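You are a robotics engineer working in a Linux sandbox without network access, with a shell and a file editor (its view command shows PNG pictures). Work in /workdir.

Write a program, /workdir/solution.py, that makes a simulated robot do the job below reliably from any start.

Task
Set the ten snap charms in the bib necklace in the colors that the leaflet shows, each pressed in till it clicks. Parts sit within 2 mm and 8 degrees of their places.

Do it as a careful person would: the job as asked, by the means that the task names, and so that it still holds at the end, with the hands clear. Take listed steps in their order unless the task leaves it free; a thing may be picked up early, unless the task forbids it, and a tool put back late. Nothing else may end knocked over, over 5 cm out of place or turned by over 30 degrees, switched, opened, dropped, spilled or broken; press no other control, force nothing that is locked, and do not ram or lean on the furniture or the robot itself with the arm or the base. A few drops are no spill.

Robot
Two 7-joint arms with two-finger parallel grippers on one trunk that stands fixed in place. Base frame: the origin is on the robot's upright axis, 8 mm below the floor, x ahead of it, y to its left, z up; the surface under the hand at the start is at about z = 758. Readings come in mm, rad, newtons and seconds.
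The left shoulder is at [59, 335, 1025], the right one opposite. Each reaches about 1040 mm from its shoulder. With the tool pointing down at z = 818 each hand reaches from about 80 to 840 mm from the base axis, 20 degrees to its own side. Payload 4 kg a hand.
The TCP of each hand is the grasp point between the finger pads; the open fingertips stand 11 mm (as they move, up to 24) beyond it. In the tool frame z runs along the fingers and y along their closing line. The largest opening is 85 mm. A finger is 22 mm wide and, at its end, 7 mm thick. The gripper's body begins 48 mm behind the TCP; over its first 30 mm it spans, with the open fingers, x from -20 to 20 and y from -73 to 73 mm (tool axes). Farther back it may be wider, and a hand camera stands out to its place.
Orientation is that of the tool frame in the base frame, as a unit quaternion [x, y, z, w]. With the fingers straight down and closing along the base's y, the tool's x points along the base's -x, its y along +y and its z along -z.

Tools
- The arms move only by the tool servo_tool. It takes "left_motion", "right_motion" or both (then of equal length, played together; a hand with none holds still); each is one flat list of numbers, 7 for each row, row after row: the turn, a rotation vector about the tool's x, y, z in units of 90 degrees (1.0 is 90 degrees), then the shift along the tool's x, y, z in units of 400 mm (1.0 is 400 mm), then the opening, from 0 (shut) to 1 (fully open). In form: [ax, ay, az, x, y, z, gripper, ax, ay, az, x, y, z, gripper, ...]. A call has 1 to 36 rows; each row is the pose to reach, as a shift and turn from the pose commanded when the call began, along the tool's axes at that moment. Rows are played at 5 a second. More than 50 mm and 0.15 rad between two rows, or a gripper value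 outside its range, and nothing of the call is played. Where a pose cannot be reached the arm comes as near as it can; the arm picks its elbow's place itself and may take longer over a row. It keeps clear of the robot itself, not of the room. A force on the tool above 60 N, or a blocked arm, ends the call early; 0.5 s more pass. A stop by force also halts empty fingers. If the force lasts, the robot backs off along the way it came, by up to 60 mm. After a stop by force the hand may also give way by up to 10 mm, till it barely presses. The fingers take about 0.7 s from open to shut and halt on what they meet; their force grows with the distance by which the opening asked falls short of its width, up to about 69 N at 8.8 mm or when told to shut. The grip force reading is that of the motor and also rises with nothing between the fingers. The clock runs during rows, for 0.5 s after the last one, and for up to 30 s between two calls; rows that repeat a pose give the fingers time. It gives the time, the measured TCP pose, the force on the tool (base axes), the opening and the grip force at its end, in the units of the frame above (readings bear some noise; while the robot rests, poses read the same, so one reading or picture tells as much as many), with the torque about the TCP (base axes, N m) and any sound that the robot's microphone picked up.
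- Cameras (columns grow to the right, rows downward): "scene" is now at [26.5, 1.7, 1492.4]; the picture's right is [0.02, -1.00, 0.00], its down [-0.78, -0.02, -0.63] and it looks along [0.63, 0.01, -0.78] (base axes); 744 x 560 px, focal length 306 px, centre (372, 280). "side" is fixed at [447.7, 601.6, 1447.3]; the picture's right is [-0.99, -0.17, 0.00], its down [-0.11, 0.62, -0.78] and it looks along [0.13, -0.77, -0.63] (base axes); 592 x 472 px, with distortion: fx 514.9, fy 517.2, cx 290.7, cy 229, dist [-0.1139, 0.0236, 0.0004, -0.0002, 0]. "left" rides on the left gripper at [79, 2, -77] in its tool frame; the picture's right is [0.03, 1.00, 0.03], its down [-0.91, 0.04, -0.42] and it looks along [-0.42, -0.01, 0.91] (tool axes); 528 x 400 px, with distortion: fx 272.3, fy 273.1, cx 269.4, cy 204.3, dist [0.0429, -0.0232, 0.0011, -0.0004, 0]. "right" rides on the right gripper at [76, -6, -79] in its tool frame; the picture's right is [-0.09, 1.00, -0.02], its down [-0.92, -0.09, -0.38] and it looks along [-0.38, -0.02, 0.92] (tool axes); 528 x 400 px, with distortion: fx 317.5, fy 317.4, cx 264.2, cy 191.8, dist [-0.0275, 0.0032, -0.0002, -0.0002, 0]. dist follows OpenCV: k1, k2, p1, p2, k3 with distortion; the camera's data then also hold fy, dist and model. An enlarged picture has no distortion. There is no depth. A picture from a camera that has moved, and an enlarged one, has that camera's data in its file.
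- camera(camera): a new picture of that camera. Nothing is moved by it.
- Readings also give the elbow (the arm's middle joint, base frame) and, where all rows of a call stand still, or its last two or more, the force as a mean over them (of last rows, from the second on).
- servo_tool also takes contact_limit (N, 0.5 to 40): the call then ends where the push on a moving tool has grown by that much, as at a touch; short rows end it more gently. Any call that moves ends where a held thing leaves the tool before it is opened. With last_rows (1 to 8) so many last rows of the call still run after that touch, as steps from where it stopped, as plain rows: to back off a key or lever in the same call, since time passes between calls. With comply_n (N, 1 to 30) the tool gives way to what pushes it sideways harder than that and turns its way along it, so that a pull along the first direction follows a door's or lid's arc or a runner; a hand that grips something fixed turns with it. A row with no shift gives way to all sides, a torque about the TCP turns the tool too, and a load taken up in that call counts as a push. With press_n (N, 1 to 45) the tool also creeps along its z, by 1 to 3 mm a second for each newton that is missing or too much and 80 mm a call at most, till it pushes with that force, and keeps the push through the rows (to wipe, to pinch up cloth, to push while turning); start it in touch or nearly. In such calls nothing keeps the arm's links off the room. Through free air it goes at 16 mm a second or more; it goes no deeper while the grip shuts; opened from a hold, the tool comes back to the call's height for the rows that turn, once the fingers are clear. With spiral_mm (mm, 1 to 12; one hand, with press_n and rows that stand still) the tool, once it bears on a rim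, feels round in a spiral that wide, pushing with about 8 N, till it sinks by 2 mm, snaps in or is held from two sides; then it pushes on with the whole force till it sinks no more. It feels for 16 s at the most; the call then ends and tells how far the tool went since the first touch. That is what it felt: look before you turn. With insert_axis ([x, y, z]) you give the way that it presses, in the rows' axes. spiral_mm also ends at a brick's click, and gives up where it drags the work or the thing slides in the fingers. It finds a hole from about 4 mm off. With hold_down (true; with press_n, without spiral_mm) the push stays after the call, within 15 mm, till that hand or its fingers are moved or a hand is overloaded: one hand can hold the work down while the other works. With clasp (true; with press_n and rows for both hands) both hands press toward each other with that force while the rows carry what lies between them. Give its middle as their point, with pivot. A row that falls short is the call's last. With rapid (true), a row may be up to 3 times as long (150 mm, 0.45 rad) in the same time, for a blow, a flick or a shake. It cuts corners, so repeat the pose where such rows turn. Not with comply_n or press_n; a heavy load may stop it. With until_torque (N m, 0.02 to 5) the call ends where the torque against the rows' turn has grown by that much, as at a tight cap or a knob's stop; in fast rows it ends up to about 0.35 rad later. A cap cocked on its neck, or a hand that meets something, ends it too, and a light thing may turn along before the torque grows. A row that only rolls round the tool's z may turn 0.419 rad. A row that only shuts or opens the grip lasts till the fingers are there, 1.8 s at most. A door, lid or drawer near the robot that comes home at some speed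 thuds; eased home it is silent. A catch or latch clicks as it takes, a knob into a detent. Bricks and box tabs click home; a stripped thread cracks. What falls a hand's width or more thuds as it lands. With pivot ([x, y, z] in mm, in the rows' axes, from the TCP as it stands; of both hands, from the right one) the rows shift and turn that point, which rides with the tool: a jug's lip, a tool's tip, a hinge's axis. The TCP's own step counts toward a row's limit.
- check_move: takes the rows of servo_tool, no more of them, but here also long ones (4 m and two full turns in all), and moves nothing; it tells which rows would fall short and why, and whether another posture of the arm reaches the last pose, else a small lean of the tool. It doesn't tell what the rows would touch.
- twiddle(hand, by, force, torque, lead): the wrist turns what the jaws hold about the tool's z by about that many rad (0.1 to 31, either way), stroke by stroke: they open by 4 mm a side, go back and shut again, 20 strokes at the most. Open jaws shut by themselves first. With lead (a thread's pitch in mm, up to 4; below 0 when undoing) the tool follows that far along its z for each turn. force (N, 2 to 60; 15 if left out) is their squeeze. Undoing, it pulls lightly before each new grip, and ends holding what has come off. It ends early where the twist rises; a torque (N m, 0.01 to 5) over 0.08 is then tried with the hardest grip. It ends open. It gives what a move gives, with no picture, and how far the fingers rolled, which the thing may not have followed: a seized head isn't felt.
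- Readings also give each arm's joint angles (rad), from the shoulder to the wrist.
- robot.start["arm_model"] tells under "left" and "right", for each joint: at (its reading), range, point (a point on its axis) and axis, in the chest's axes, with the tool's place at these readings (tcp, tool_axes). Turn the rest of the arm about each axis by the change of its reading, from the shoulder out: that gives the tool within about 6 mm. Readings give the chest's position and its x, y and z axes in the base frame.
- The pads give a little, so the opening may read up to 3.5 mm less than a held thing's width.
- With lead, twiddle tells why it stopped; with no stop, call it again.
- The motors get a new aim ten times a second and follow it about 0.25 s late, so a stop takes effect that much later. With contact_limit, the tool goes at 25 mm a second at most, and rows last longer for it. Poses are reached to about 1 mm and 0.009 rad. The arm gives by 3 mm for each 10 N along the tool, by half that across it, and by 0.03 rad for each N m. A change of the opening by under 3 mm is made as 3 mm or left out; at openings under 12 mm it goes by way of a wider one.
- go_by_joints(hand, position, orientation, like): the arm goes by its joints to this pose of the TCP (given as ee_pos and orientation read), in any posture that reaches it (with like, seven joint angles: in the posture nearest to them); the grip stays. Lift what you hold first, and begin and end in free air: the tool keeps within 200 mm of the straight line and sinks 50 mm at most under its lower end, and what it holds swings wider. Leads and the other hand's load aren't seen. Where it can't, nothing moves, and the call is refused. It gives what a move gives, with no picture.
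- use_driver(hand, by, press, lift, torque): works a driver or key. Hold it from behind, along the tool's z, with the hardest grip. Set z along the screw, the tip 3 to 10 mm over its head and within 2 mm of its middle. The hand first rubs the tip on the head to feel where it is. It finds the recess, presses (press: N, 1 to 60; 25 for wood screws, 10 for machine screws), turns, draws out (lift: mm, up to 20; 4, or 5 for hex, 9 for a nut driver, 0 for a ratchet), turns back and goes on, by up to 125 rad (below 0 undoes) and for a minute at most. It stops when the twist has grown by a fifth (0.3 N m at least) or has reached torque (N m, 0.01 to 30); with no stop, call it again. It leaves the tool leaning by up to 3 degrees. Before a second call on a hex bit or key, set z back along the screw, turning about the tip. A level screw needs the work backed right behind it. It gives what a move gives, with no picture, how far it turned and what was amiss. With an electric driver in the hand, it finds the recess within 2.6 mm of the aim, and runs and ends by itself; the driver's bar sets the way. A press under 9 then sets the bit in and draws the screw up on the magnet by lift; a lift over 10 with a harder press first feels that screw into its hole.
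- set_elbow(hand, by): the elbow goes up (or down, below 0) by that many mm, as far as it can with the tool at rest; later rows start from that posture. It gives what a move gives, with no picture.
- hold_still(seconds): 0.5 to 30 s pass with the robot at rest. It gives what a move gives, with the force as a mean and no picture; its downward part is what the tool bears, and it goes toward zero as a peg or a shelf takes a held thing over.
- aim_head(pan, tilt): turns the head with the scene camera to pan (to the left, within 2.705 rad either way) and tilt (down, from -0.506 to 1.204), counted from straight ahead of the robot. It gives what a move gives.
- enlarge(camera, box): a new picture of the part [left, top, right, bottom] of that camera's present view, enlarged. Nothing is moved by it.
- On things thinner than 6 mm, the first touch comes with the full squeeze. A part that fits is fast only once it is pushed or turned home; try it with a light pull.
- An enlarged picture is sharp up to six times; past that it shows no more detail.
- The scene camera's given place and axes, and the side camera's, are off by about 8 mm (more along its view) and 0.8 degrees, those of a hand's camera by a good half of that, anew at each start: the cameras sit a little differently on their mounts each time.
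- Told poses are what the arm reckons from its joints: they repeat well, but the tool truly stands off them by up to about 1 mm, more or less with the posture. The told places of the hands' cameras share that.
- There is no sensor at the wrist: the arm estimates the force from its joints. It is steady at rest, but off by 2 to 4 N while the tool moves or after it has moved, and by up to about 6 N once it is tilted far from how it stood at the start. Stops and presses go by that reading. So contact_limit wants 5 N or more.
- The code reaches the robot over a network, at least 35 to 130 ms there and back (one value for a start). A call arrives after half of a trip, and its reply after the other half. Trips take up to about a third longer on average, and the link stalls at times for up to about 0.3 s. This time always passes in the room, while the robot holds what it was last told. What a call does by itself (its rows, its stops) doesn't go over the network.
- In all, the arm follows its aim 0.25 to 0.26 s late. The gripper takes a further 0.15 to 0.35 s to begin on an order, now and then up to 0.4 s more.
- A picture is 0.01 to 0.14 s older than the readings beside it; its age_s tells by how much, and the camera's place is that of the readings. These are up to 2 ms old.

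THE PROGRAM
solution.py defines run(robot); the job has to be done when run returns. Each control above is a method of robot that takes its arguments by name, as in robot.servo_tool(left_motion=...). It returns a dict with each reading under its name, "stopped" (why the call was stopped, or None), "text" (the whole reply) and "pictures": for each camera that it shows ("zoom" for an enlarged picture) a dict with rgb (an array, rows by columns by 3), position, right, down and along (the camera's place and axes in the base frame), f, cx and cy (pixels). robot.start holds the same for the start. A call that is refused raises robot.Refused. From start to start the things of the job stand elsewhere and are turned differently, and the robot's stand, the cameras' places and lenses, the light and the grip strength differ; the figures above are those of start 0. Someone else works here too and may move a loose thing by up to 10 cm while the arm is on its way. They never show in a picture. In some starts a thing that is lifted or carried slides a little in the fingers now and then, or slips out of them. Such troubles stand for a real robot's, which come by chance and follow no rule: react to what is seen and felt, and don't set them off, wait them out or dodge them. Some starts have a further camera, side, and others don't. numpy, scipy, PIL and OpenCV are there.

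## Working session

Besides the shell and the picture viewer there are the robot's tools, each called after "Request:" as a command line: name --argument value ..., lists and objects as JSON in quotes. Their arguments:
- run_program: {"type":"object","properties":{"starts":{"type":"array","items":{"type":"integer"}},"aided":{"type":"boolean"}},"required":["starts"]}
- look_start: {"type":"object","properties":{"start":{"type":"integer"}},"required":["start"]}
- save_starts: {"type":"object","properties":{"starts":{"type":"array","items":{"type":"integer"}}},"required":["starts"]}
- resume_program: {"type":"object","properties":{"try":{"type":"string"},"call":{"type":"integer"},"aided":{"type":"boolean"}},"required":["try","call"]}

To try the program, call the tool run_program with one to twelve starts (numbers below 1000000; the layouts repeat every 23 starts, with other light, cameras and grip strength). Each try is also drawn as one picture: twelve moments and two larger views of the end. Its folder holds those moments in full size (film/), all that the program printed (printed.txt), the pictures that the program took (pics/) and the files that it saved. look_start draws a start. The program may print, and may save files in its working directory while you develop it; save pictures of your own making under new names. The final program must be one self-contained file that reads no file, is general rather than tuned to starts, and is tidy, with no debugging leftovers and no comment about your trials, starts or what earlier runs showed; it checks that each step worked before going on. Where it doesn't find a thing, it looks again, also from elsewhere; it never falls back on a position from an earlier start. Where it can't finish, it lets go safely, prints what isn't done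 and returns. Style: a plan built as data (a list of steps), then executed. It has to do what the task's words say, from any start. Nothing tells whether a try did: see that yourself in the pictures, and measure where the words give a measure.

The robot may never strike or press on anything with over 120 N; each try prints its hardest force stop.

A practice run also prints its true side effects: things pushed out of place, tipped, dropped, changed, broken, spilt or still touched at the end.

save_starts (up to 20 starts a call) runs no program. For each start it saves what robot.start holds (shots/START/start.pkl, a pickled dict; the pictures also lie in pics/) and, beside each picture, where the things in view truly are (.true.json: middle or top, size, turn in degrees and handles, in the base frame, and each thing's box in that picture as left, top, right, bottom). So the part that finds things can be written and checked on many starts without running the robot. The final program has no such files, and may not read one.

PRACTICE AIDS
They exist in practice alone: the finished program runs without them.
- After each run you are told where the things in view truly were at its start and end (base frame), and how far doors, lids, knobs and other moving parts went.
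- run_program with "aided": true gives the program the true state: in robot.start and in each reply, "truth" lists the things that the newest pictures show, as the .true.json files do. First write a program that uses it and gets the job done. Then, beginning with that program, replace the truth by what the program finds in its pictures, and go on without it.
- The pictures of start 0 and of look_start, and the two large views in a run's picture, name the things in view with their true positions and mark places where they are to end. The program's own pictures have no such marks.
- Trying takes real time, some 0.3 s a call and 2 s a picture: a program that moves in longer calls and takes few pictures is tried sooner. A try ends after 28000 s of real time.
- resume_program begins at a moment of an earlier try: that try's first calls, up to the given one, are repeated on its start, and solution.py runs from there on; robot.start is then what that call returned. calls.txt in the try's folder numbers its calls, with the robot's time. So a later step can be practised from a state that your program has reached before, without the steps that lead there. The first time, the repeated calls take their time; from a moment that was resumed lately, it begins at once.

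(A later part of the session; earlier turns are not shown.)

```bash
cd /workdir && mkdir -p dev view && cat > dev/summ.py <<'E'
import pickle, json, glob, numpy as np
for i in range(23):
    s=pickle.load(open(f'shots/{i}/start.pkl','rb'))
    th={}
    for f in glob.glob(f'shots/{i}/pics/*.true.json'):
        for t in json.load(open(f))['things']:
            th[(t['name'],tuple(t['centre']))]=t
    print('---',i,'L',s['left_ee_pos'],s['left_orientation'],'R',s['right_ee_pos'],s['right_orientation'],s['head pan, tilt'], {c:(p['rgb'].shape[:2],p['f']) for c,p in s['pictures'].items()})
    for k,t in sorted(th.items()):
        if t['name']!='snap charm' and 'size' in t: print('   ',t['name'],t['centre'],t['size'],t['yaw'],t['tilt'],t['foot_top_z'])
    print('    ',[(tuple(int(v) for v in t['centre']),t['tilt']) for k,t in sorted(th.items()) if t['name']=='snap charm'], set(tuple(t['size']) for k,t in th.items() if t['name']=='snap charm'))
E
python3 dev/summ.py
```

```text
--- 0 L [407.6, 212.7, 1106.7] [0.0, 1.0, 0.0, 0.0] R [516.3, -169.8, 1010.8] [0.001, 1.0, 0.0, -0.001] [0.021, 0.892] {'scene': ((560, 744), 305.8), 'right': ((400, 528), 317.5), 'left': ((400, 528), 272.3), 'side': ((472, 592), 514.9)}
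    charm holder [646.0, 100.0, 767.0] [82.0, 196.0, 18.0] -94.0 0 [758.0, 776.0]
    leaflet [832.0, -280.0, 953.0] [300.0, 214.0, 389.0] -100.0 0 [758.0, 1147.0]
    necklace board [593.0, -128.0, 770.0] [174.0, 189.0, 25.0] 61.0 0 [758.0, 783.0]
     [((569, 86, 780), 0), ((607, 83, 780), 0), ((644, 97, 778), 0), ((667, 63, 778), 0), ((670, 204, 765), 0), ((684, 163, 765), 0), ((697, 93, 778), 0), ((727, 37, 765), 0), ((727, 168, 765), 0), ((755, 75, 765), 0)] {(17.0, 17.0, 14.0)}
--- 1 L [545.2, 374.2, 1025.3] [0.0, 1.0, 0.0, 0.0] R [445.4, -115.6, 1079.5] [0.0, 1.0, 0.001, 0.001] [-0.126, 0.941] {'scene': ((560, 744), 280.2), 'right': ((400, 528), 291.0), 'left': ((400, 528), 322.1), 'side': ((472, 592), 517.1)}
    flower brooch [549.0, 577.0, 752.0] [40.0, 40.0, 9.0] 179.0 0 [747.0, 757.0]
    gift box lid [679.0, 569.0, 774.0] [96.0, 96.0, 13.0] -178.0 0 [768.0, 781.0]
    hang tag [676.0, 444.0, 748.0] [97.0, 54.0, 1.0] -86.0 0 [747.0, 748.0]
    necklace board [554.0, -118.0, 761.0] [192.0, 209.0, 27.0] -84.0 0 [747.0, 775.0]
    order slip [552.0, 467.0, 748.0] [121.0, 79.0, 1.0] -91.0 0 [747.0, 748.0]
     [((499, 72, 768), 0), ((506, 131, 770), 0), ((531, 106, 768), 0), ((547, 134, 770), 0), ((590, 176, 755), 0), ((631, 99, 770), 0), ((637, 192, 755), 0), ((643, 61, 755), 0), ((656, 234, 755), 0), ((675, 84, 768), 0)] {(19.0, 19.0, 16.0)}
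--- 2 L [514.2, 363.5, 1037.7] [0.001, 1.0, 0.001, 0.002] R [449.7, -95.3, 1085.1] [-0.001, 1.0, 0.0, -0.001] [-0.108, 0.894] {'scene': ((560, 744), 348.7), 'right': ((400, 528), 277.4), 'left': ((400, 528), 324.3), 'side': ((472, 592), 607.2)}
    flower brooch [485.0, 583.0, 745.0] [39.0, 39.0, 9.0] -169.0 0 [741.0, 750.0]
    gift box lid [614.0, 603.0, 768.0] [96.0, 96.0, 13.0] -166.0 0 [761.0, 774.0]
    hang tag [638.0, 480.0, 741.0] [95.0, 53.0, 1.0] -74.0 0 [741.0, 741.0]
    necklace board [620.0, -130.0, 753.0] [177.0, 192.0, 25.0] 157.0 0 [741.0, 766.0]
    order slip [511.0, 476.0, 741.0] [119.0, 80.0, 1.0] -79.0 0 [741.0, 741.0]
     [((539, 123, 761), 31), ((545, 88, 761), 0), ((582, 230, 748), 0), ((588, 76, 748), 0), ((589, 188, 748), 0), ((637, 160, 761), 31), ((652, 209, 748), 0), ((662, 129, 762), 0), ((685, 131, 761), 31), ((778, 189, 748), 180)] {(17.0, 17.0, 15.0)}
--- 3 L [419.2, 346.3, 1068.9] [-0.001, 1.0, 0.0, 0.001] R [527.5, -129.9, 1000.5] [0.0, 1.0, 0.0, 0.0] [0.401, 0.871] {'scene': ((560, 744), 294.6), 'right': ((400, 528), 305.9), 'left': ((400, 528), 302.0), 'side': ((472, 592), 557.9)}
    charm holder [565.0, 173.0, 756.0] [83.0, 198.0, 18.0] -92.0 0 [747.0, 764.0]
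    leaflet [817.0, -160.0, 941.0] [300.0, 214.0, 389.0] -87.0 0 [747.0, 1136.0]
    necklace board [540.0, -36.0, 761.0] [200.0, 217.0, 28.0] -120.0 0 [747.0, 775.0]
    order slip [514.0, 530.0, 747.0] [130.0, 79.0, 1.0] -87.0 0 [747.0, 747.0]
     [((478, 211, 768), 0), ((488, 156, 768), 0), ((526, 155, 768), 0), ((543, 266, 755), 0), ((565, 153, 768), 0), ((581, 270, 755), 0), ((603, 152, 768), 0), ((604, 192, 768), 0), ((621, 255, 755), 0), ((704, 182, 756), 90)] {(20.0, 20.0, 17.0)}
--- 4 L [442.9, 123.1, 1049.7] [0.0, 1.0, 0.0, 0.0] R [419.0, -189.2, 1102.0] [0.0, 1.0, 0.0, 0.001] [-0.257, 0.901] {'scene': ((560, 744), 381.5), 'right': ((400, 528), 335.7), 'left': ((400, 528), 288.1), 'side': ((472, 592), 548.1)}
    charm holder [616.0, 6.0, 765.0] [91.0, 204.0, 17.0] -86.0 0 [756.0, 773.0]
    necklace board [577.0, -209.0, 770.0] [192.0, 208.0, 27.0] 129.0 0 [756.0, 783.0]
    order slip [578.0, 364.0, 757.0] [124.0, 86.0, 1.0] -90.0 0 [756.0, 757.0]
     [((533, 17, 781), 0), ((548, -39, 776), 31), ((578, -19, 777), 0), ((580, 80, 764), 0), ((603, 20, 776), 31), ((618, -16, 777), 0), ((624, 74, 764), 0), ((628, 130, 764), 0), ((670, 13, 776), 0), ((710, 52, 776), 0)] {(19.0, 19.0, 16.0)}
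--- 5 L [520.8, 155.1, 1012.8] [0.001, 1.0, 0.0, 0.0] R [470.3, -271.4, 1069.8] [0.001, 1.0, 0.0, 0.0] [-0.03, 0.763] {'scene': ((560, 744), 341.4), 'right': ((400, 528), 322.4), 'left': ((400, 528), 293.9), 'side': ((472, 592), 559.1)}
    charm holder [624.0, 40.0, 766.0] [82.0, 189.0, 17.0] -104.0 0 [758.0, 775.0]
    hang tag [710.0, 347.0, 758.0] [92.0, 51.0, 1.0] -86.0 0 [758.0, 759.0]
    leaflet [837.0, -339.0, 952.0] [300.0, 214.0, 389.0] -91.0 0 [758.0, 1147.0]
    necklace board [612.0, -220.0, 770.0] [174.0, 189.0, 25.0] -91.0 0 [758.0, 783.0]
    order slip [585.0, 370.0, 758.0] [126.0, 84.0, 1.0] -91.0 0 [758.0, 759.0]
     [((547, 93, 777), 0), ((548, 39, 778), 0), ((582, 47, 777), 0), ((588, 138, 765), 0), ((658, 123, 765), 0), ((663, 27, 777), 0), ((696, 133, 765), 0), ((705, -10, 777), 0), ((716, 45, 777), 0), ((718, -40, 765), 0)] {(17.0, 17.0, 14.0)}
--- 6 L [494.2, 385.9, 1048.6] [0.0, 1.0, 0.0, 0.001] R [452.9, -79.5, 1040.3] [0.001, 1.0, 0.0, 0.001] [0.03, 0.92] {'scene': ((560, 744), 367.2), 'right': ((400, 528), 329.5), 'left': ((400, 528), 322.4), 'side': ((472, 592), 589.4)}
    flower brooch [499.0, 600.0, 751.0] [41.0, 41.0, 8.0] -172.0 180 [747.0, 755.0]
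    gift box [629.0, 614.0, 762.0] [90.0, 90.0, 30.0] -169.0 0 [747.0, 777.0]
    gift box lid [629.0, 614.0, 774.0] [96.0, 96.0, 13.0] -169.0 0 [767.0, 780.0]
    hang tag [647.0, 490.0, 747.0] [96.0, 54.0, 1.0] -77.0 0 [747.0, 748.0]
    necklace board [590.0, -76.0, 760.0] [179.0, 195.0, 25.0] -68.0 0 [747.0, 772.0]
    order slip [520.0, 492.0, 747.0] [129.0, 80.0, 1.0] -82.0 0 [747.0, 748.0]
     [((535, 161, 766), 0), ((538, 83, 754), 0), ((546, 263, 754), 0), ((575, 217, 754), 0), ((577, 125, 766), 0), ((611, 153, 766), 0), ((614, 254, 754), 0), ((633, 118, 766), 0), ((672, 275, 754), 0), ((703, 159, 766), 0)] {(18.0, 18.0, 15.0)}
--- 7 L [436.8, 143.9, 1062.4] [0.0, 1.0, 0.0, 0.0] R [437.3, -139.6, 1045.4] [-0.001, 1.0, 0.0, 0.0] [-0.12, 0.846] {'scene': ((560, 744), 314.2), 'right': ((400, 528), 335.9), 'left': ((400, 528), 285.0), 'side': ((472, 592), 607.2)}
    charm holder [654.0, 38.0, 764.0] [80.0, 185.0, 18.0] -81.0 0 [755.0, 773.0]
    necklace board [648.0, -171.0, 769.0] [198.0, 215.0, 28.0] -101.0 0 [755.0, 783.0]
    order slip [566.0, 378.0, 755.0] [126.0, 86.0, 1.0] -82.0 0 [755.0, 755.0]
     [((586, 8, 777), 0), ((588, 124, 763), 0), ((598, -27, 763), 0), ((603, 38, 776), 0), ((622, 13, 777), 0), ((639, 88, 763), 0), ((671, 6, 776), 0), ((704, 160, 763), 0), ((761, 67, 763), 0), ((762, 30, 763), 0)] {(19.0, 19.0, 16.0)}
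--- 8 L [510.7, 363.9, 1038.4] [0.0, 1.0, 0.0, 0.0] R [375.1, -26.2, 1040.0] [0.0, 1.0, 0.0, 0.0] [0.129, 0.911] {'scene': ((560, 744), 304.9), 'right': ((400, 528), 315.1), 'left': ((400, 528), 305.3), 'side': ((472, 592), 523.9)}
    charm holder [567.0, 215.0, 765.0] [89.0, 195.0, 17.0] -72.0 0 [757.0, 773.0]
    hang tag [616.0, 567.0, 757.0] [87.0, 48.0, 1.0] -77.0 0 [757.0, 757.0]
    necklace board [591.0, 37.0, 771.0] [198.0, 215.0, 28.0] 96.0 0 [757.0, 785.0]
    order slip [489.0, 569.0, 757.0] [115.0, 81.0, 1.0] -82.0 0 [757.0, 757.0]
     [((488, 212, 777), 0), ((501, 171, 777), 0), ((553, 337, 765), 0), ((555, 169, 777), 0), ((566, 285, 765), 0), ((574, 194, 777), 0), ((610, 206, 777), 0), ((630, 313, 765), 0), ((643, 237, 776), 31), ((663, 205, 776), 31)] {(19.0, 19.0, 16.0)}
--- 9 L [479.0, 257.4, 1078.0] [-0.001, 1.0, 0.0, 0.001] R [507.1, -194.6, 1031.8] [0.0, 1.0, 0.001, 0.0] [-0.096, 0.901] {'scene': ((560, 744), 281.9), 'right': ((400, 528), 314.1), 'left': ((400, 528), 283.2), 'side': ((472, 592), 489.9)}
    charm holder [641.0, 85.0, 756.0] [85.0, 200.0, 17.0] -85.0 0 [747.0, 764.0]
    flower brooch [559.0, 539.0, 751.0] [40.0, 40.0, 9.0] -175.0 0 [747.0, 756.0]
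    hang tag [699.0, 420.0, 747.0] [87.0, 49.0, 1.0] -80.0 0 [747.0, 748.0]
    leaflet [899.0, -248.0, 941.0] [300.0, 214.0, 389.0] -85.0 0 [747.0, 1136.0]
    necklace board [617.0, -178.0, 760.0] [190.0, 206.0, 27.0] -112.0 0 [747.0, 774.0]
    order slip [573.0, 430.0, 747.0] [116.0, 76.0, 1.0] -85.0 0 [747.0, 748.0]
     [((568, 235, 756), 90), ((575, 76, 767), 0), ((602, 142, 755), 0), ((604, 61, 768), 0), ((623, 99, 767), 0), ((643, 64, 768), 0), ((681, 154, 755), 0), ((692, 190, 755), 0), ((698, 63, 767), 0), ((743, 140, 756), 90)] {(19.0, 19.0, 16.0)}
--- 10 L [480.3, 254.4, 1077.0] [0.0, 1.0, 0.0, 0.001] R [445.1, -114.5, 1086.4] [0.0, 1.0, 0.0, -0.001] [0.04, 0.881] {'scene': ((560, 744), 305.6), 'right': ((400, 528), 271.3), 'left': ((400, 528), 283.0), 'side': ((472, 592), 595.3)}
    charm holder [623.0, 150.0, 759.0] [83.0, 211.0, 18.0] -80.0 0 [751.0, 768.0]
    hang tag [651.0, 478.0, 751.0] [94.0, 52.0, 1.0] -75.0 0 [751.0, 751.0]
    necklace board [652.0, -72.0, 764.0] [183.0, 199.0, 26.0] -84.0 0 [751.0, 777.0]
    order slip [524.0, 477.0, 751.0] [128.0, 84.0, 1.0] -80.0 0 [751.0, 751.0]
     [((529, 141, 771), 0), ((546, 116, 772), 0), ((555, 232, 758), 0), ((580, 163, 772), 0), ((596, 212, 758), 0), ((617, 82, 758), 0), ((624, 144, 770), 31), ((669, 228, 758), 0), ((690, 123, 771), 0), ((728, 152, 771), 0)] {(18.0, 18.0, 15.0)}
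--- 11 L [536.8, 82.4, 1017.0] [0.002, 1.0, -0.001, -0.001] R [538.0, -396.6, 1028.0] [0.0, 1.0, -0.001, 0.001] [-0.387, 0.89] {'scene': ((560, 744), 377.5), 'right': ((400, 528), 270.9), 'left': ((400, 528), 320.7), 'side': ((472, 592), 589.4)}
    charm holder [676.0, -67.0, 767.0] [91.0, 182.0, 18.0] -108.0 0 [758.0, 776.0]
    leaflet [804.0, -462.0, 952.0] [300.0, 214.0, 389.0] -100.0 0 [758.0, 1147.0]
    necklace board [590.0, -276.0, 771.0] [186.0, 202.0, 26.0] -95.0 0 [758.0, 784.0]
    order slip [696.0, 282.0, 758.0] [124.0, 83.0, 1.0] -102.0 0 [758.0, 758.0]
    stationery box [855.0, -518.0, 1250.0] [93.0, 134.0, 44.0] -102.0 0 [1228.0, 1272.0]
     [((589, -74, 778), 31), ((604, -46, 778), 0), ((622, -117, 766), 0), ((666, -71, 778), 0), ((673, 39, 766), 0), ((674, -128, 766), 0), ((727, -91, 778), 0), ((746, 13, 766), 0), ((749, -133, 778), 0), ((767, -67, 778), 31)] {(18.0, 18.0, 15.0)}
--- 12 L [503.6, 203.5, 1002.9] [-0.001, 1.0, 0.0, -0.001] R [521.8, -151.1, 1003.9] [0.0, 1.0, 0.0, 0.0] [-0.051, 0.677] {'scene': ((560, 744), 305.8), 'right': ((400, 528), 270.8), 'left': ((400, 528), 321.4), 'side': ((472, 592), 554.4)}
    charm holder [646.0, 115.0, 768.0] [91.0, 193.0, 17.0] -108.0 0 [760.0, 777.0]
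    hang tag [746.0, 415.0, 760.0] [92.0, 51.0, 1.0] -88.0 0 [760.0, 760.0]
    leaflet [841.0, -278.0, 954.0] [300.0, 214.0, 389.0] -94.0 0 [760.0, 1149.0]
    necklace board [628.0, -127.0, 772.0] [183.0, 199.0, 26.0] -93.0 0 [760.0, 785.0]
    order slip [622.0, 442.0, 760.0] [128.0, 75.0, 1.0] -93.0 0 [760.0, 760.0]
     [((582, 160, 781), 0), ((603, 106, 781), 0), ((624, 212, 767), 0), ((636, 35, 767), 0), ((639, 94, 781), 0), ((674, 83, 781), 0), ((687, 146, 779), 0), ((713, 200, 767), 0), ((724, 84, 779), 0), ((749, 191, 767), 180)] {(18.0, 18.0, 15.0)}
--- 13 L [451.6, 87.4, 1086.4] [0.001, 1.0, 0.0, 0.0] R [529.4, -336.1, 1010.0] [0.0, 1.0, 0.0, 0.001] [-0.532, 0.901] {'scene': ((560, 744), 296.7), 'right': ((400, 528), 322.9), 'left': ((400, 528), 282.4), 'side': ((472, 592), 476.0)}
    charm holder [594.0, -44.0, 767.0] [81.0, 200.0, 18.0] -93.0 0 [758.0, 776.0]
    leaflet [802.0, -424.0, 952.0] [300.0, 214.0, 389.0] -94.0 0 [758.0, 1147.0]
    necklace board [549.0, -241.0, 771.0] [191.0, 207.0, 27.0] -95.0 0 [758.0, 785.0]
    tape roll [864.0, -375.0, 1240.0] [84.0, 94.0, 23.0] -95.0 0 [1228.0, 1251.0]
     [((515, -3, 778), 0), ((554, -62, 780), 0), ((578, -6, 778), 0), ((593, -64, 780), 0), ((595, 43, 766), 0), ((619, -7, 778), 0), ((632, -100, 766), 0), ((682, 59, 766), 0), ((745, -43, 766), 31), ((772, -103, 766), 180)] {(19.0, 19.0, 16.0)}
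--- 14 L [502.6, 207.4, 1001.1] [0.0, 1.0, 0.0, 0.0] R [519.9, -156.7, 1028.1] [0.0, 1.0, 0.0, 0.0] [-0.115, 0.871] {'scene': ((560, 744), 323.7), 'right': ((400, 528), 326.5), 'left': ((400, 528), 292.3), 'side': ((472, 592), 573.6)}
    charm holder [670.0, 54.0, 753.0] [88.0, 199.0, 16.0] -85.0 0 [744.0, 761.0]
    flower brooch [570.0, 518.0, 749.0] [43.0, 43.0, 9.0] -173.0 0 [744.0, 754.0]
    gift box lid [700.0, 529.0, 771.0] [96.0, 96.0, 13.0] -170.0 0 [765.0, 778.0]
    hang tag [715.0, 405.0, 745.0] [84.0, 47.0, 1.0] -78.0 0 [744.0, 745.0]
    necklace board [656.0, -179.0, 759.0] [199.0, 216.0, 28.0] -35.0 0 [744.0, 773.0]
    order slip [588.0, 410.0, 745.0] [130.0, 80.0, 1.0] -83.0 0 [744.0, 745.0]
     [((574, 63, 764), 0), ((595, 27, 765), 0), ((615, 172, 753), 0), ((633, 30, 765), 0), ((638, 10, 764), 0), ((642, 125, 753), 0), ((706, 189, 753), 0), ((710, 36, 765), 0), ((714, 145, 753), 0), ((736, 28, 764), 31)] {(20.0, 20.0, 17.0)}
--- 15 L [507.9, 193.4, 1052.7] [0.0, 1.0, 0.0, 0.0] R [494.0, -226.8, 1058.5] [0.0, 1.0, 0.0, 0.0] [-0.021, 0.897] {'scene': ((560, 744), 357.7), 'right': ((400, 528), 285.5), 'left': ((400, 528), 330.0), 'side': ((472, 592), 552.7)}
    charm holder [639.0, 83.0, 755.0] [89.0, 188.0, 18.0] -82.0 0 [746.0, 764.0]
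    hang tag [693.0, 429.0, 746.0] [95.0, 53.0, 1.0] -76.0 0 [746.0, 746.0]
    necklace board [639.0, -178.0, 760.0] [200.0, 217.0, 28.0] -19.0 0 [746.0, 774.0]
    order slip [566.0, 430.0, 746.0] [115.0, 77.0, 1.0] -81.0 0 [746.0, 746.0]
     [((546, 108, 767), 0), ((570, 52, 768), 0), ((606, 57, 768), 0), ((613, 153, 754), 0), ((629, 201, 754), 0), ((642, 62, 768), 0), ((673, 110, 768), 0), ((701, 206, 754), 0), ((705, 54, 767), 0), ((756, 112, 754), 0)] {(20.0, 20.0, 17.0)}
--- 16 L [521.7, 402.1, 1065.5] [0.0, 1.0, -0.001, 0.0] R [453.9, -74.4, 1057.3] [0.0, 1.0, 0.0, 0.0] [0.094, 0.918] {'scene': ((560, 744), 301.8), 'right': ((400, 528), 260.4), 'left': ((400, 528), 274.3), 'side': ((472, 592), 522.9)}
    charm holder [599.0, 239.0, 754.0] [80.0, 202.0, 18.0] -80.0 0 [745.0, 762.0]
    hang tag [630.0, 576.0, 745.0] [89.0, 50.0, 1.0] -74.0 0 [745.0, 745.0]
    necklace board [591.0, 3.0, 758.0] [194.0, 211.0, 27.0] 122.0 0 [745.0, 772.0]
    order slip [503.0, 573.0, 745.0] [111.0, 77.0, 1.0] -79.0 0 [745.0, 745.0]
     [((500, 257, 765), 0), ((525, 206, 766), 0), ((549, 301, 753), 0), ((561, 171, 753), 0), ((596, 203, 765), 31), ((610, 349, 753), 0), ((651, 336, 753), 0), ((656, 267, 765), 0), ((658, 147, 753), 180), ((716, 226, 753), 0)] {(19.0, 19.0, 16.0)}
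--- 17 L [506.1, 198.4, 1013.7] [-0.001, 1.0, 0.0, 0.0] R [491.1, -232.3, 1053.1] [0.0, 1.0, 0.001, 0.001] [-0.03, 0.864] {'scene': ((560, 744), 303.4), 'right': ((400, 528), 325.0), 'left': ((400, 528), 284.8), 'side': ((472, 592), 601.2)}
    charm holder [678.0, 66.0, 749.0] [86.0, 191.0, 17.0] -100.0 0 [741.0, 758.0]
    leaflet [862.0, -311.0, 936.0] [300.0, 214.0, 389.0] -100.0 0 [741.0, 1130.0]
    necklace board [626.0, -167.0, 755.0] [194.0, 211.0, 27.0] -94.0 0 [741.0, 768.0]
    order slip [714.0, 427.0, 741.0] [112.0, 79.0, 1.0] -100.0 0 [741.0, 742.0]
     [((601, 57, 762), 0), ((608, 99, 762), 0), ((660, 141, 749), 0), ((674, 45, 762), 0), ((676, 103, 761), 0), ((710, 39, 762), 0), ((714, 150, 749), 0), ((752, 110, 749), 0), ((778, 5, 749), 0), ((862, 23, 749), 180)] {(19.0, 19.0, 16.0)}
--- 18 L [423.9, 465.7, 1093.6] [0.0, 1.0, 0.0, 0.001] R [376.1, 7.6, 995.1] [0.001, 1.0, -0.001, 0.0] [0.194, 0.855] {'scene': ((560, 744), 331.3), 'right': ((400, 528), 275.7), 'left': ((400, 528), 263.6), 'side': ((472, 592), 555.5)}
    charm holder [574.0, 245.0, 751.0] [93.0, 193.0, 16.0] -73.0 0 [743.0, 759.0]
    flower brooch [480.0, 703.0, 748.0] [42.0, 42.0, 9.0] -171.0 0 [743.0, 752.0]
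    hang tag [629.0, 596.0, 743.0] [92.0, 51.0, 1.0] -76.0 0 [743.0, 744.0]
    necklace board [601.0, 72.0, 757.0] [194.0, 211.0, 27.0] -81.0 0 [743.0, 771.0]
    order slip [503.0, 596.0, 743.0] [127.0, 83.0, 1.0] -81.0 0 [743.0, 744.0]
     [((496, 245, 763), 0), ((510, 202, 763), 0), ((515, 319, 751), 180), ((545, 212, 763), 0), ((581, 223, 763), 0), ((586, 351, 751), 0), ((595, 323, 752), 90), ((630, 186, 751), 180), ((657, 366, 751), 0), ((701, 298, 751), 0)] {(19.0, 19.0, 16.0)}
--- 19 L [412.9, 202.2, 1083.8] [-0.001, 1.0, 0.0, 0.0] R [416.7, -194.6, 1082.3] [0.0, 1.0, 0.0, 0.0] [-0.319, 0.949] {'scene': ((560, 744), 279.9), 'right': ((400, 528), 314.7), 'left': ((400, 528), 293.7), 'side': ((472, 592), 589.4)}
    charm holder [560.0, 28.0, 750.0] [88.0, 195.0, 17.0] -93.0 0 [741.0, 758.0]
    flower brooch [499.0, 484.0, 746.0] [42.0, 42.0, 9.0] -176.0 0 [741.0, 751.0]
    hang tag [637.0, 362.0, 742.0] [89.0, 49.0, 1.0] -81.0 0 [741.0, 742.0]
    necklace board [541.0, -206.0, 754.0] [174.0, 189.0, 25.0] 46.0 0 [741.0, 766.0]
    order slip [511.0, 374.0, 742.0] [129.0, 78.0, 1.0] -86.0 0 [741.0, 742.0]
     [((466, -1, 760), 0), ((486, 54, 762), 0), ((531, 24, 760), 0), ((551, 98, 749), 0), ((559, 7, 762), 0), ((575, 58, 760), 31), ((575, 137, 749), 0), ((604, -16, 760), 0), ((642, 121, 749), 0), ((647, -9, 760), 0)] {(17.0, 17.0, 14.0)}
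--- 20 L [479.0, 257.4, 1003.6] [0.0, 1.0, 0.0, 0.0] R [500.4, -211.4, 1019.2] [0.0, 1.0, 0.0, 0.0] [-0.103, 0.846] {'scene': ((560, 744), 353.3), 'right': ((400, 528), 287.2), 'left': ((400, 528), 337.9), 'side': ((472, 592), 613.3)}
    charm holder [666.0, 78.0, 766.0] [80.0, 199.0, 17.0] -83.0 0 [758.0, 775.0]
    flower brooch [593.0, 531.0, 762.0] [43.0, 43.0, 9.0] -175.0 0 [758.0, 767.0]
    gift box lid [723.0, 536.0, 785.0] [96.0, 96.0, 13.0] -172.0 0 [778.0, 791.0]
    hang tag [734.0, 412.0, 758.0] [94.0, 52.0, 1.0] -80.0 0 [758.0, 759.0]
    necklace board [674.0, -122.0, 770.0] [177.0, 192.0, 25.0] -80.0 0 [758.0, 783.0]
    order slip [608.0, 421.0, 758.0] [118.0, 79.0, 1.0] -85.0 0 [758.0, 759.0]
     [((584, 67, 777), 0), ((626, 126, 766), 90), ((630, 54, 778), 0), ((651, 159, 765), 0), ((704, 148, 765), 0), ((712, 31, 765), 0), ((720, 86, 777), 0), ((744, 156, 765), 0), ((761, 27, 765), 0), ((779, 99, 765), 0)] {(17.0, 17.0, 15.0)}
--- 21 L [439.6, 319.6, 1043.0] [0.0, 1.0, 0.0, 0.001] R [438.9, -136.4, 1109.8] [0.0, 1.0, 0.0, 0.0] [0.035, 0.925] {'scene': ((560, 744), 324.9), 'right': ((400, 528), 291.5), 'left': ((400, 528), 320.7), 'side': ((472, 592), 592.8)}
    charm holder [596.0, 166.0, 767.0] [85.0, 212.0, 17.0] -86.0 0 [758.0, 775.0]
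    flower brooch [520.0, 622.0, 763.0] [41.0, 41.0, 10.0] -176.0 0 [758.0, 768.0]
    hang tag [659.0, 501.0, 759.0] [90.0, 50.0, 1.0] -81.0 0 [758.0, 759.0]
    necklace board [547.0, -55.0, 772.0] [188.0, 204.0, 27.0] -85.0 0 [758.0, 785.0]
    order slip [532.0, 513.0, 759.0] [125.0, 85.0, 1.0] -86.0 0 [758.0, 759.0]
     [((513, 181, 779), 0), ((527, 124, 778), 0), ((547, 247, 766), 0), ((562, 159, 778), 0), ((598, 145, 779), 0), ((639, 148, 779), 0), ((651, 108, 766), 31), ((656, 243, 766), 0), ((677, 192, 779), 0), ((680, 151, 779), 0)] {(18.0, 18.0, 16.0)}
--- 22 L [493.7, 228.1, 1060.7] [0.0, 1.0, -0.001, 0.001] R [406.3, -215.2, 1094.6] [0.0, 1.0, 0.001, 0.0] [0.014, 0.867] {'scene': ((560, 744), 331.1), 'right': ((400, 528), 318.1), 'left': ((400, 528), 328.4), 'side': ((472, 592), 506.0)}
    charm holder [663.0, 67.0, 750.0] [88.0, 188.0, 17.0] -82.0 0 [741.0, 758.0]
    flower brooch [547.0, 519.0, 746.0] [43.0, 43.0, 9.0] -171.0 0 [741.0, 750.0]
    hang tag [696.0, 410.0, 742.0] [83.0, 46.0, 1.0] -76.0 0 [741.0, 742.0]
    necklace board [651.0, -158.0, 754.0] [178.0, 193.0, 25.0] 24.0 0 [741.0, 766.0]
    order slip [569.0, 411.0, 742.0] [124.0, 82.0, 1.0] -81.0 0 [741.0, 742.0]
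     [((598, 53, 760), 0), ((613, 24, 760), 0), ((614, 170, 749), 0), ((625, 104, 760), 0), ((644, 134, 749), 0), ((666, 25, 760), 0), ((685, 152, 749), 0), ((715, 17, 750), 90), ((773, 46, 749), 0), ((801, 139, 748), 31)] {(17.0, 17.0, 15.0)}
```

```bash
cd /workdir && python3 -c "
from PIL import Image
for k in range(2):
    M=Image.new('RGB',(500*4,330*3))
    for j in range(12):
        i=k*12+j
        if i>22: break
        im=Image.open(f'shots/{i}/pics/000_scene.png')
        w,h=im.size
        M.paste(im.crop((w//2-250,50,w//2+250,380)),((j%4)*500,(j//4)*330))
    M.save(f'view/scenes{k}.png')
"
```

```text
(no output)
```

View /workdir/view/scenes0.png

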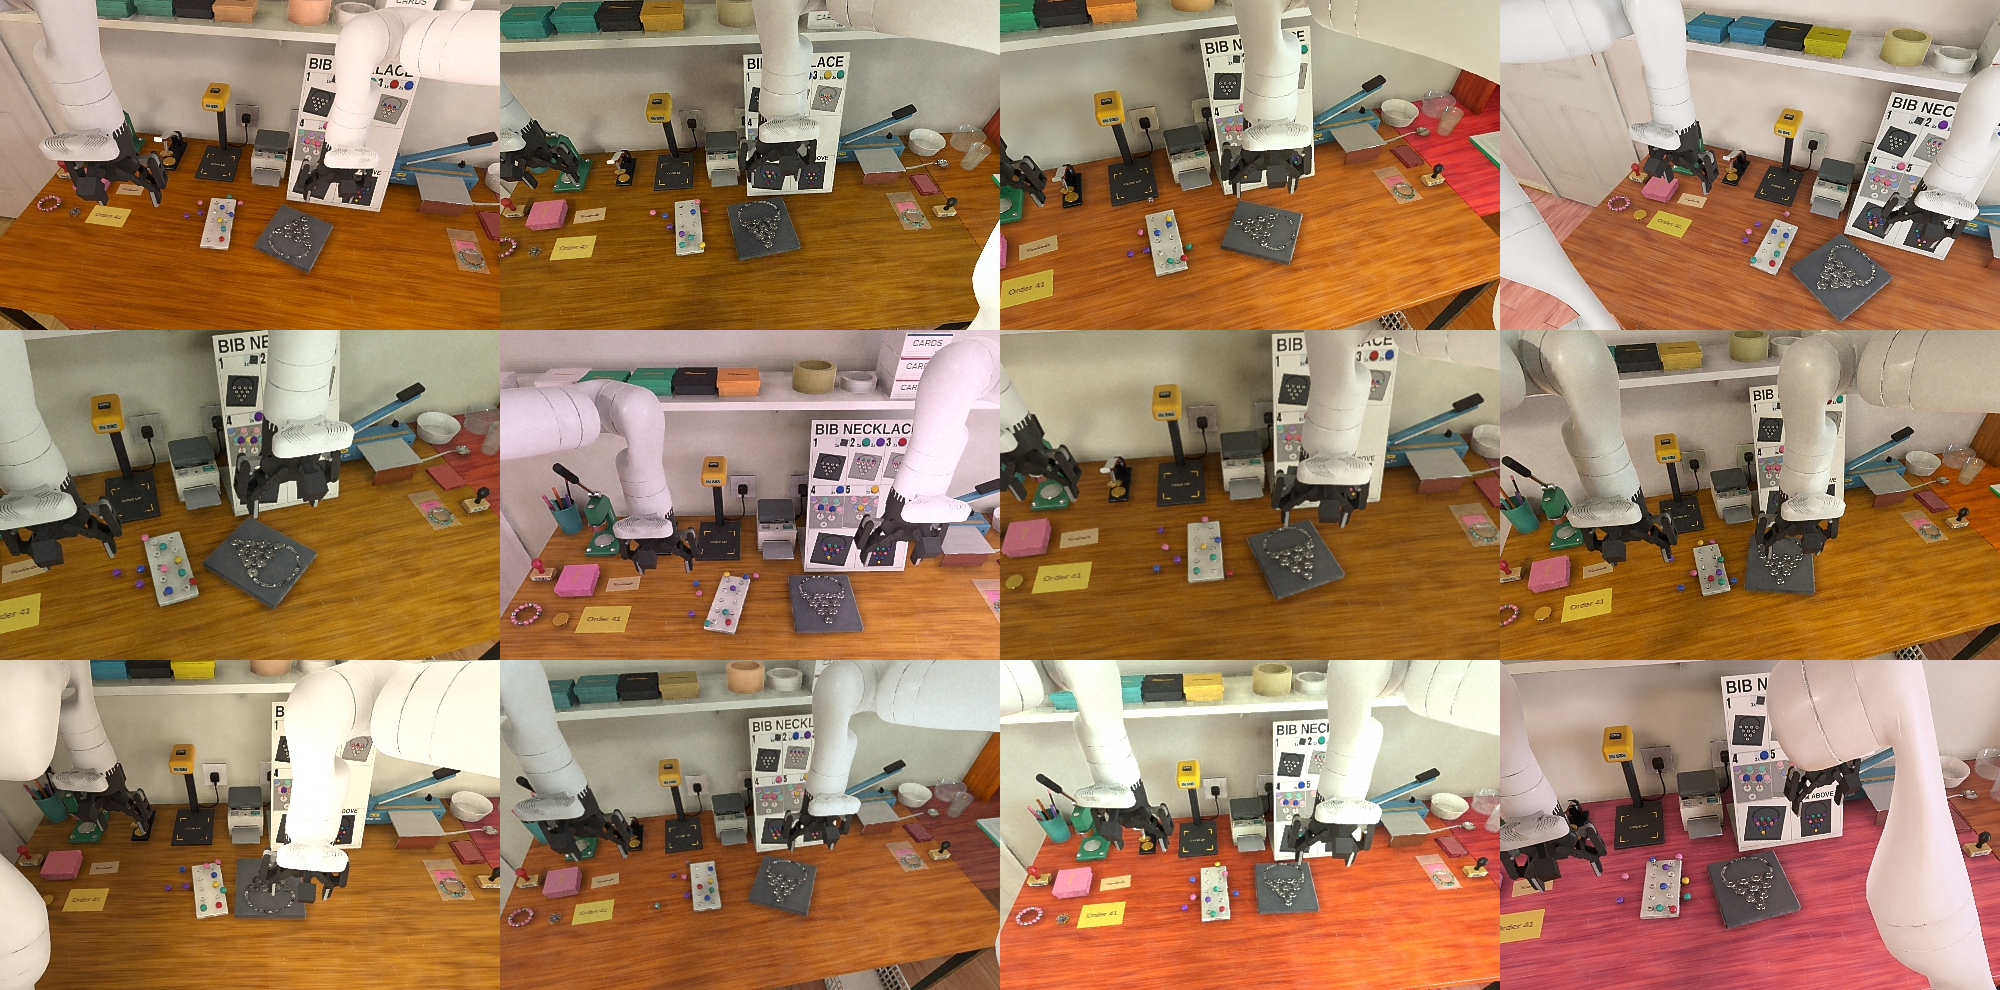

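View /workdir/view/scenes1.png

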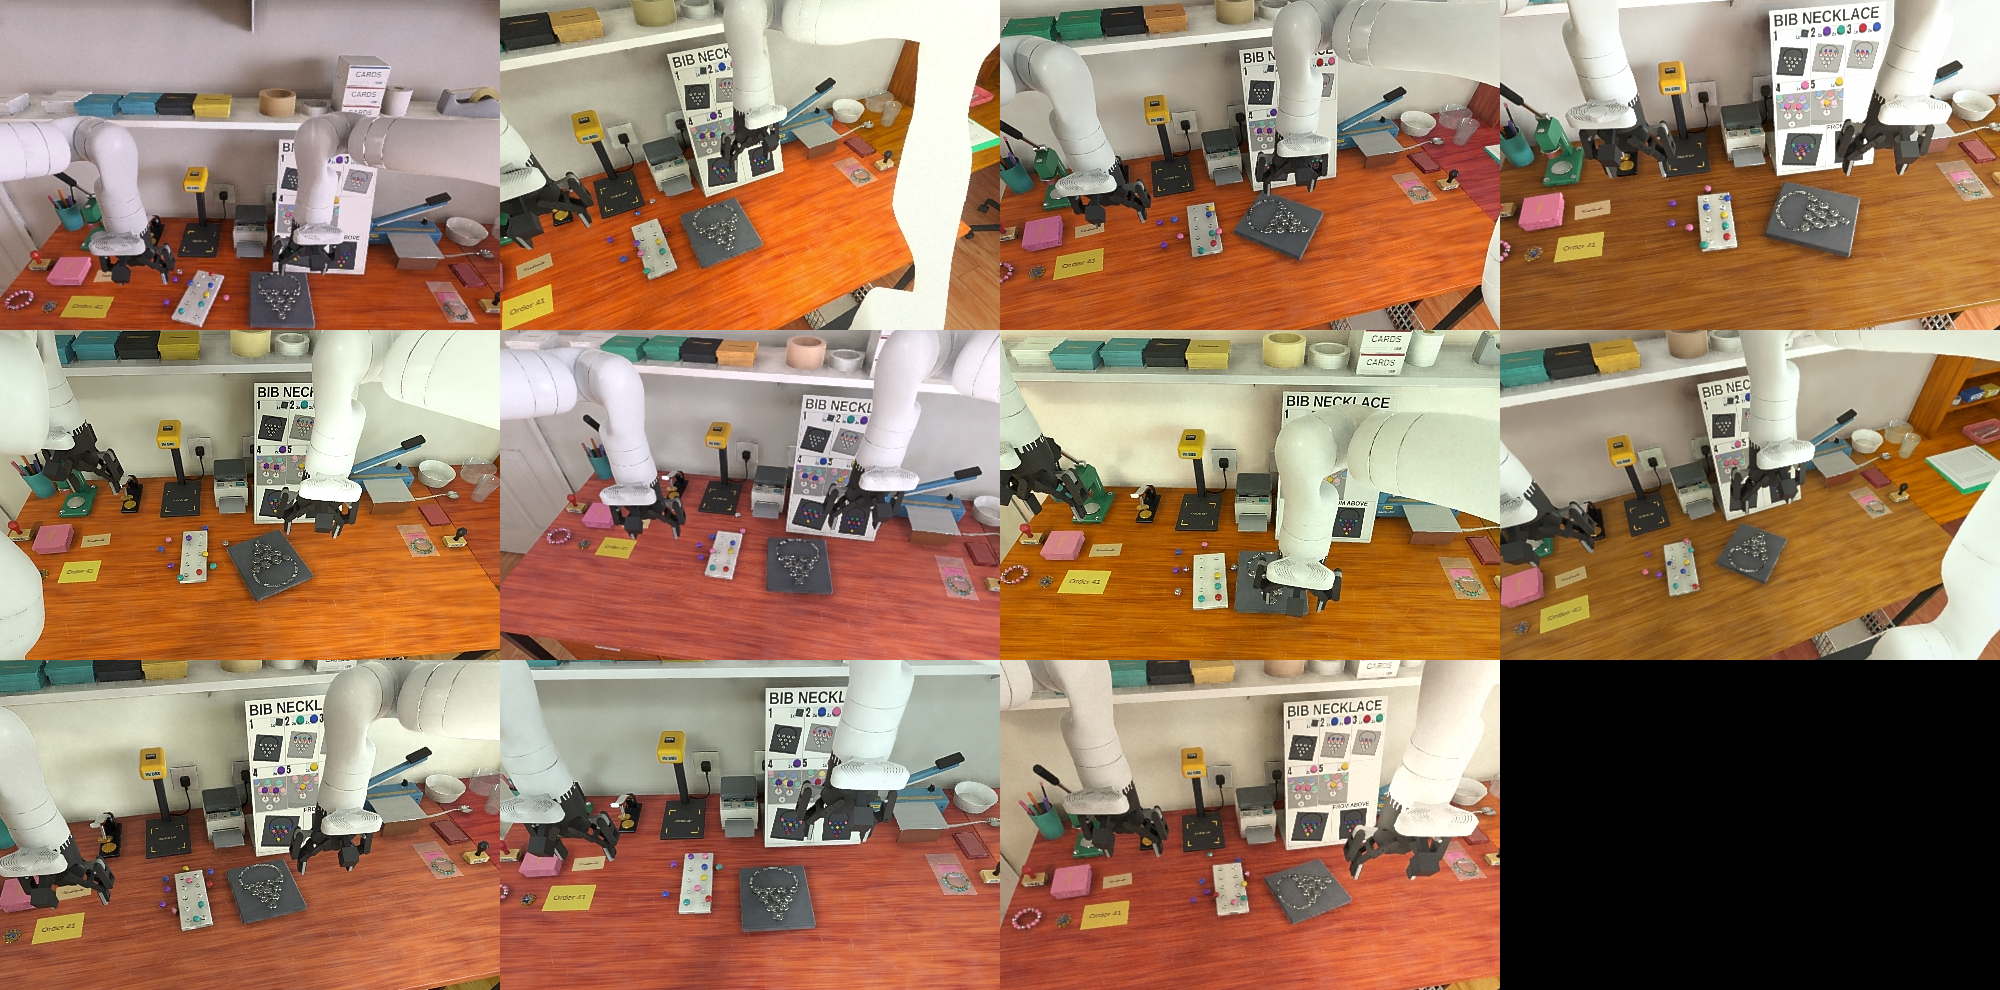

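```bash
cd /workdir && cat > dev/base.py <<'E'
import math, pickle, time
import numpy as np, cv2
from scipy.spatial.transform import Rotation as Rot

DOWN = np.array([[-1., 0, 0], [0, 1, 0], [0, 0, -1]])
def Rz(a): return Rot.from_rotvec([0, 0, a]).as_matrix()
def Ry(a): return Rot.from_rotvec([0, a, 0]).as_matrix()
def Rx(a): return Rot.from_rotvec([a, 0, 0]).as_matrix()

class Hand:
    def __init__(s, robot, name):
        s.robot, s.name = robot, name
        s.read(robot.start)
        s.cp, s.cR = s.p.copy(), s.R.copy()
        s.g = min(1, s.w / 85)
    def read(s, r):
        s.last = r
        s.p = np.array(r[s.name + '_ee_pos'])
        s.R = Rot.from_quat(r[s.name + '_orientation']).as_matrix()
        s.w = r[s.name + '_grip_width']
        s.F = np.array(r[s.name + '_ft_force'])
    def rows(s, p, R, g, step=45, astep=0.14):
        d = s.cR.T @ (p - s.cp)
        rv = Rot.from_matrix(s.cR.T @ R).as_rotvec()
        n = max(1, math.ceil(np.linalg.norm(d) / step), math.ceil(np.linalg.norm(rv) / astep))
        return [list(rv * k / n / (math.pi / 2)) + list(d * k / n / 400) + [g] for k in range(1, n + 1)]
    def move(s, p=None, R=None, g=None, step=45, hold=0, **kw):
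        p = s.cp if p is None else np.array(p, float)
        R = s.cR if R is None else R
        s.g = s.g if g is None else g
        rows = s.rows(p, R, s.g, step)
        rows += [rows[-1]] * hold
        r = s.robot.servo_tool(**{s.name + '_motion': [float(v) for row in rows for v in row]}, **kw)
        s.read(r)
        if r['stopped']:
            s.cp, s.cR = s.p.copy(), s.R.copy()
        else:
            s.cp, s.cR = p.copy(), R.copy()
        print(s.name, 'move', np.round(p, 1), '->', s.p, 'ang err', np.round(Rot.from_matrix(s.R @ R.T).as_rotvec(), 4), 'F', s.F, 'w', s.w, r[s.name+'_finger_force'], 'stopped', r['stopped'], 't', r['time'], 'q', r[s.name+'_joint angles'])
        return r

def keep(name, r):
    pickle.dump(r, open(name + '.pkl', 'wb'))
E
cat dev/base.py > solution.py; cat >> solution.py <<'E'

def proj(c, P):
    d = np.array(P) - c['position']
    return np.array([c['cx'] + c['f'] * (d @ c['right']) / (d @ c['along']), c['cy'] + c['f'] * (d @ c['down']) / (d @ c['along'])])

def run(robot):
    import os
    print(os.getcwd(), os.listdir('.'), dir(robot))
    T = {t['name']: t for t in robot.start['truth']}
    print(robot.start['truth'])
    L, R = Hand(robot, 'left'), Hand(robot, 'right')
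    r = R.move([350, -520, 1000])
    print(r['text'], list(r['pictures']), r.keys())
    r = robot.camera(camera='scene'); c = r['pictures']['scene']
    print(r['text'])
    T.update({t['name']: t for t in r['truth']})
    b = T['leaflet']['box']
    r = robot.enlarge(camera='scene', box=b); print(r['text'], {k: (v.shape if k == 'rgb' else v) for k, v in r['pictures']['zoom'].items()})
    r = robot.enlarge(camera='scene', box=[b[0], (b[1] + b[3]) // 2, b[2], b[3]]); print(r['pictures']['zoom']['rgb'].shape)
    r = robot.enlarge(camera='scene', box=[b[0], b[1], b[2], (b[1] + b[3]) // 2]); print(r['pictures']['zoom']['rgb'].shape)
    B = np.array(T['necklace board']['centre'])
    r = R.move(B + [0, 0, 130])
    r = robot.camera(camera='right'); c = r['pictures']['right']
    u = proj(c, B)
    r = robot.enlarge(camera='right', box=[int(u[0] - 132), int(u[1] - 100), int(u[0] + 132), int(u[1] + 100)]); print(r['text'], r['pictures']['zoom']['rgb'].shape)
    r = robot.enlarge(camera='right', box=[int(u[0] - 44), int(u[1] - 33), int(u[0] + 44), int(u[1] + 33)]); print(r['text'], r['pictures']['zoom']['rgb'].shape)
    H = np.array(T['charm holder']['centre'])
    r = R.move(H + [20, 0, 160])
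    r = robot.camera(camera='right'); c = r['pictures']['right']
    for t in r['truth']:
        if t['name'] == 'snap charm':
            u = proj(c, t['centre'])
            print(t, u)
            if 33 < u[0] < 490 and 30 < u[1] < 370:
                z = robot.enlarge(camera='right', box=[int(u[0] - 30), int(u[1] - 30), int(u[0] + 30), int(u[1] + 30)])
                print(z['time'] if 'time' in z else z.keys())
E
```

```text
(no output)
```

Request:
run_program --starts '[2]' --aided true

```text
start 2: the program crashed; ended at 4 s after 2 calls; force stops 0; side effects: none; picture: runs/003_start2/film.png
truly, at the start (base frame, mm): necklace board middle [620.0, -130.0, 753.0], turned 157.0 degrees; snap charm middle [589.0, 188.0, 748.0], turned 16.0 degrees; snap charm middle [662.0, 129.0, 762.0], turned -79.0 degrees; snap charm middle [637.0, 160.0, 761.0], turned -162.0 degrees; snap charm middle [582.0, 230.0, 748.0], turned 146.0 degrees; snap charm middle [539.0, 123.0, 761.0], turned 157.0 degrees; snap charm middle [545.0, 88.0, 761.0], turned -86.0 degrees; snap charm middle [588.0, 76.0, 748.0], turned 114.0 degrees; snap charm middle [652.0, 209.0, 748.0], turned 113.0 degrees; snap charm middle [778.0, 189.0, 748.0], turned -34.0 degrees; snap charm middle [685.0, 131.0, 761.0], turned -101.0 degrees; order slip middle [511.0, 476.0, 741.0], turned -79.0 degrees; hang tag middle [638.0, 480.0, 741.0], turned -74.0 degrees; eyelet press lever middle [764.0, 607.0, 996.0], turned to -0.0 degrees (shut 0.0, open 50.0); flower brooch middle [485.0, 583.0, 745.0], turned -169.0 degrees; gift box lid middle [614.0, 603.0, 768.0], turned -166.0 degrees
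truly, at the end (base frame, mm): necklace board middle [620.0, -130.0, 753.0], turned 157.0 degrees; snap charm middle [589.0, 188.0, 748.0], turned 16.0 degrees; snap charm middle [662.0, 129.0, 762.0], turned -79.0 degrees; snap charm middle [637.0, 160.0, 761.0], turned -162.0 degrees; snap charm middle [582.0, 230.0, 748.0], turned 146.0 degrees; snap charm middle [539.0, 123.0, 761.0], turned 157.0 degrees; snap charm middle [545.0, 88.0, 761.0], turned -86.0 degrees; snap charm middle [588.0, 76.0, 748.0], turned 114.0 degrees; snap charm middle [652.0, 209.0, 748.0], turned 113.0 degrees; snap charm middle [778.0, 189.0, 748.0], turned -34.0 degrees; snap charm middle [685.0, 131.0, 761.0], turned -101.0 degrees; order slip middle [511.0, 476.0, 741.0], turned -79.0 degrees; hang tag middle [638.0, 480.0, 741.0], turned -74.0 degrees; eyelet press lever middle [764.0, 607.0, 996.0], turned to -0.0 degrees (shut 0.0, open 50.0); flower brooch middle [485.0, 583.0, 745.0], turned -169.0 degrees; gift box lid middle [614.0, 603.0, 768.0], turned -166.0 degrees
truly, parts that move: eyelet press lever turns from 0 (shut) to 50 (open) degrees: -0 at the start, -0 to -0 on the way, -0 at the end
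z': [741.0, 741.0]}, {'name': 'hang tag', 'centre': [638.0, 480.0, 741.0], 'size': [95.0, 53.0, 1.0], 'yaw': -74.0, 'tilt': 0, 'foot_top_z': [741.0, 741.0]}, {'name': 'eyelet press lever', 'centre': [764.0, 607.0, 996.0], 'handles': [[737.0, 602.0, 1030.0]], 'moves': 'turns', 'axis': [0.19, -0.98, 0.0], 'pivot': [835.0, 621.0, 905.0], 'now': -0.0, 'shut_open': [0.0, 50.0]}, {'name': 'flower brooch', 'centre': [485.0, 583.0, 745.0], 'size': [39.0, 39.0, 9.0], 'yaw': -169.0, 'tilt': 0, 'foot_top_z': [741.0, 750.0]}, {'name': 'gift box lid', 'centre': [614.0, 603.0, 768.0], 'size': [96.0, 96.0, 13.0], 'yaw': -166.0, 'tilt': 0, 'foot_top_z': [761.0, 774.0]}]
right move [ 350. -520. 1000.] -> [ 349.4 -519.4 1000.4] ang err [ 0.002  0.    -0.   ] F [-1.  -1.1 -1. ] w 85.3 0.2 stopped None t 4.2 q [-1.583, 0.567, -1.517, 1.829, 0.585, 1.326, 3.061]
time: 4.2
left_ee_pos: [514.2, 363.8, 1037.7]
left_orientation: [0.001, 1.0, 0.001, 0.002]
left_ft_force: [-1.6, 0.5, 0.5]
left_ft_torque: [-0.19, -0.34, 0.0]
left_grip_width: 85.3
left_finger_force: 0.1
left_joint angles: [0.539, 0.463, 0.965, 1.466, -0.38, 1.407, -2.704]
left_elbow: [229.0, 237.8, 1398.9]
right_ee_pos: [349.4, -519.4, 1000.4]
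right_orientation: [-0.001, 1.0, 0.001, -0.001]
right_ft_force: [-1.0, -1.1, -1.0]
right_ft_torque: [0.02, 0.2, -0.19]
right_grip_width: 85.3
right_finger_force: 0.2
right_joint angles: [-1.583, 0.567, -1.517, 1.829, 0.585, 1.326, 3.061]
right_elbow: [46.0, -549.8, 1382.9]
right joints allow a turn about the tool's z of: [6.283, -0.698]
chest position: [-0.0, -0.0, 1024.9]
chest axes: [[1.0, 0.0, 0.0], [0.0, 1.0, 0.0], [0.0, 0.0, 1.0]]
head pan, tilt: [-0.108, 0.894] [] dict_keys(['stopped', 'text', 'time', 'left_ee_pos', 'left_orientation', 'left_ft_force', 'left_ft_torque', 'left_grip_width', 'left_finger_force', 'left_joint angles', 'left_elbow', 'right_ee_pos', 'right_orientation', 'right_ft_force', 'right_ft_torque', 'right_grip_width', 'right_finger_force', 'right_joint angles', 'right_elbow', "right joints allow a turn about the tool's z of", 'chest position', 'chest axes', 'head pan, tilt', 'truth', 'pictures'])
taken
Traceback (most recent call last):
  File "solution.py", line 60, in run
    b = T['leaflet']['box']
        ~^^^^^^^^^^^
KeyError: 'leaflet'
```

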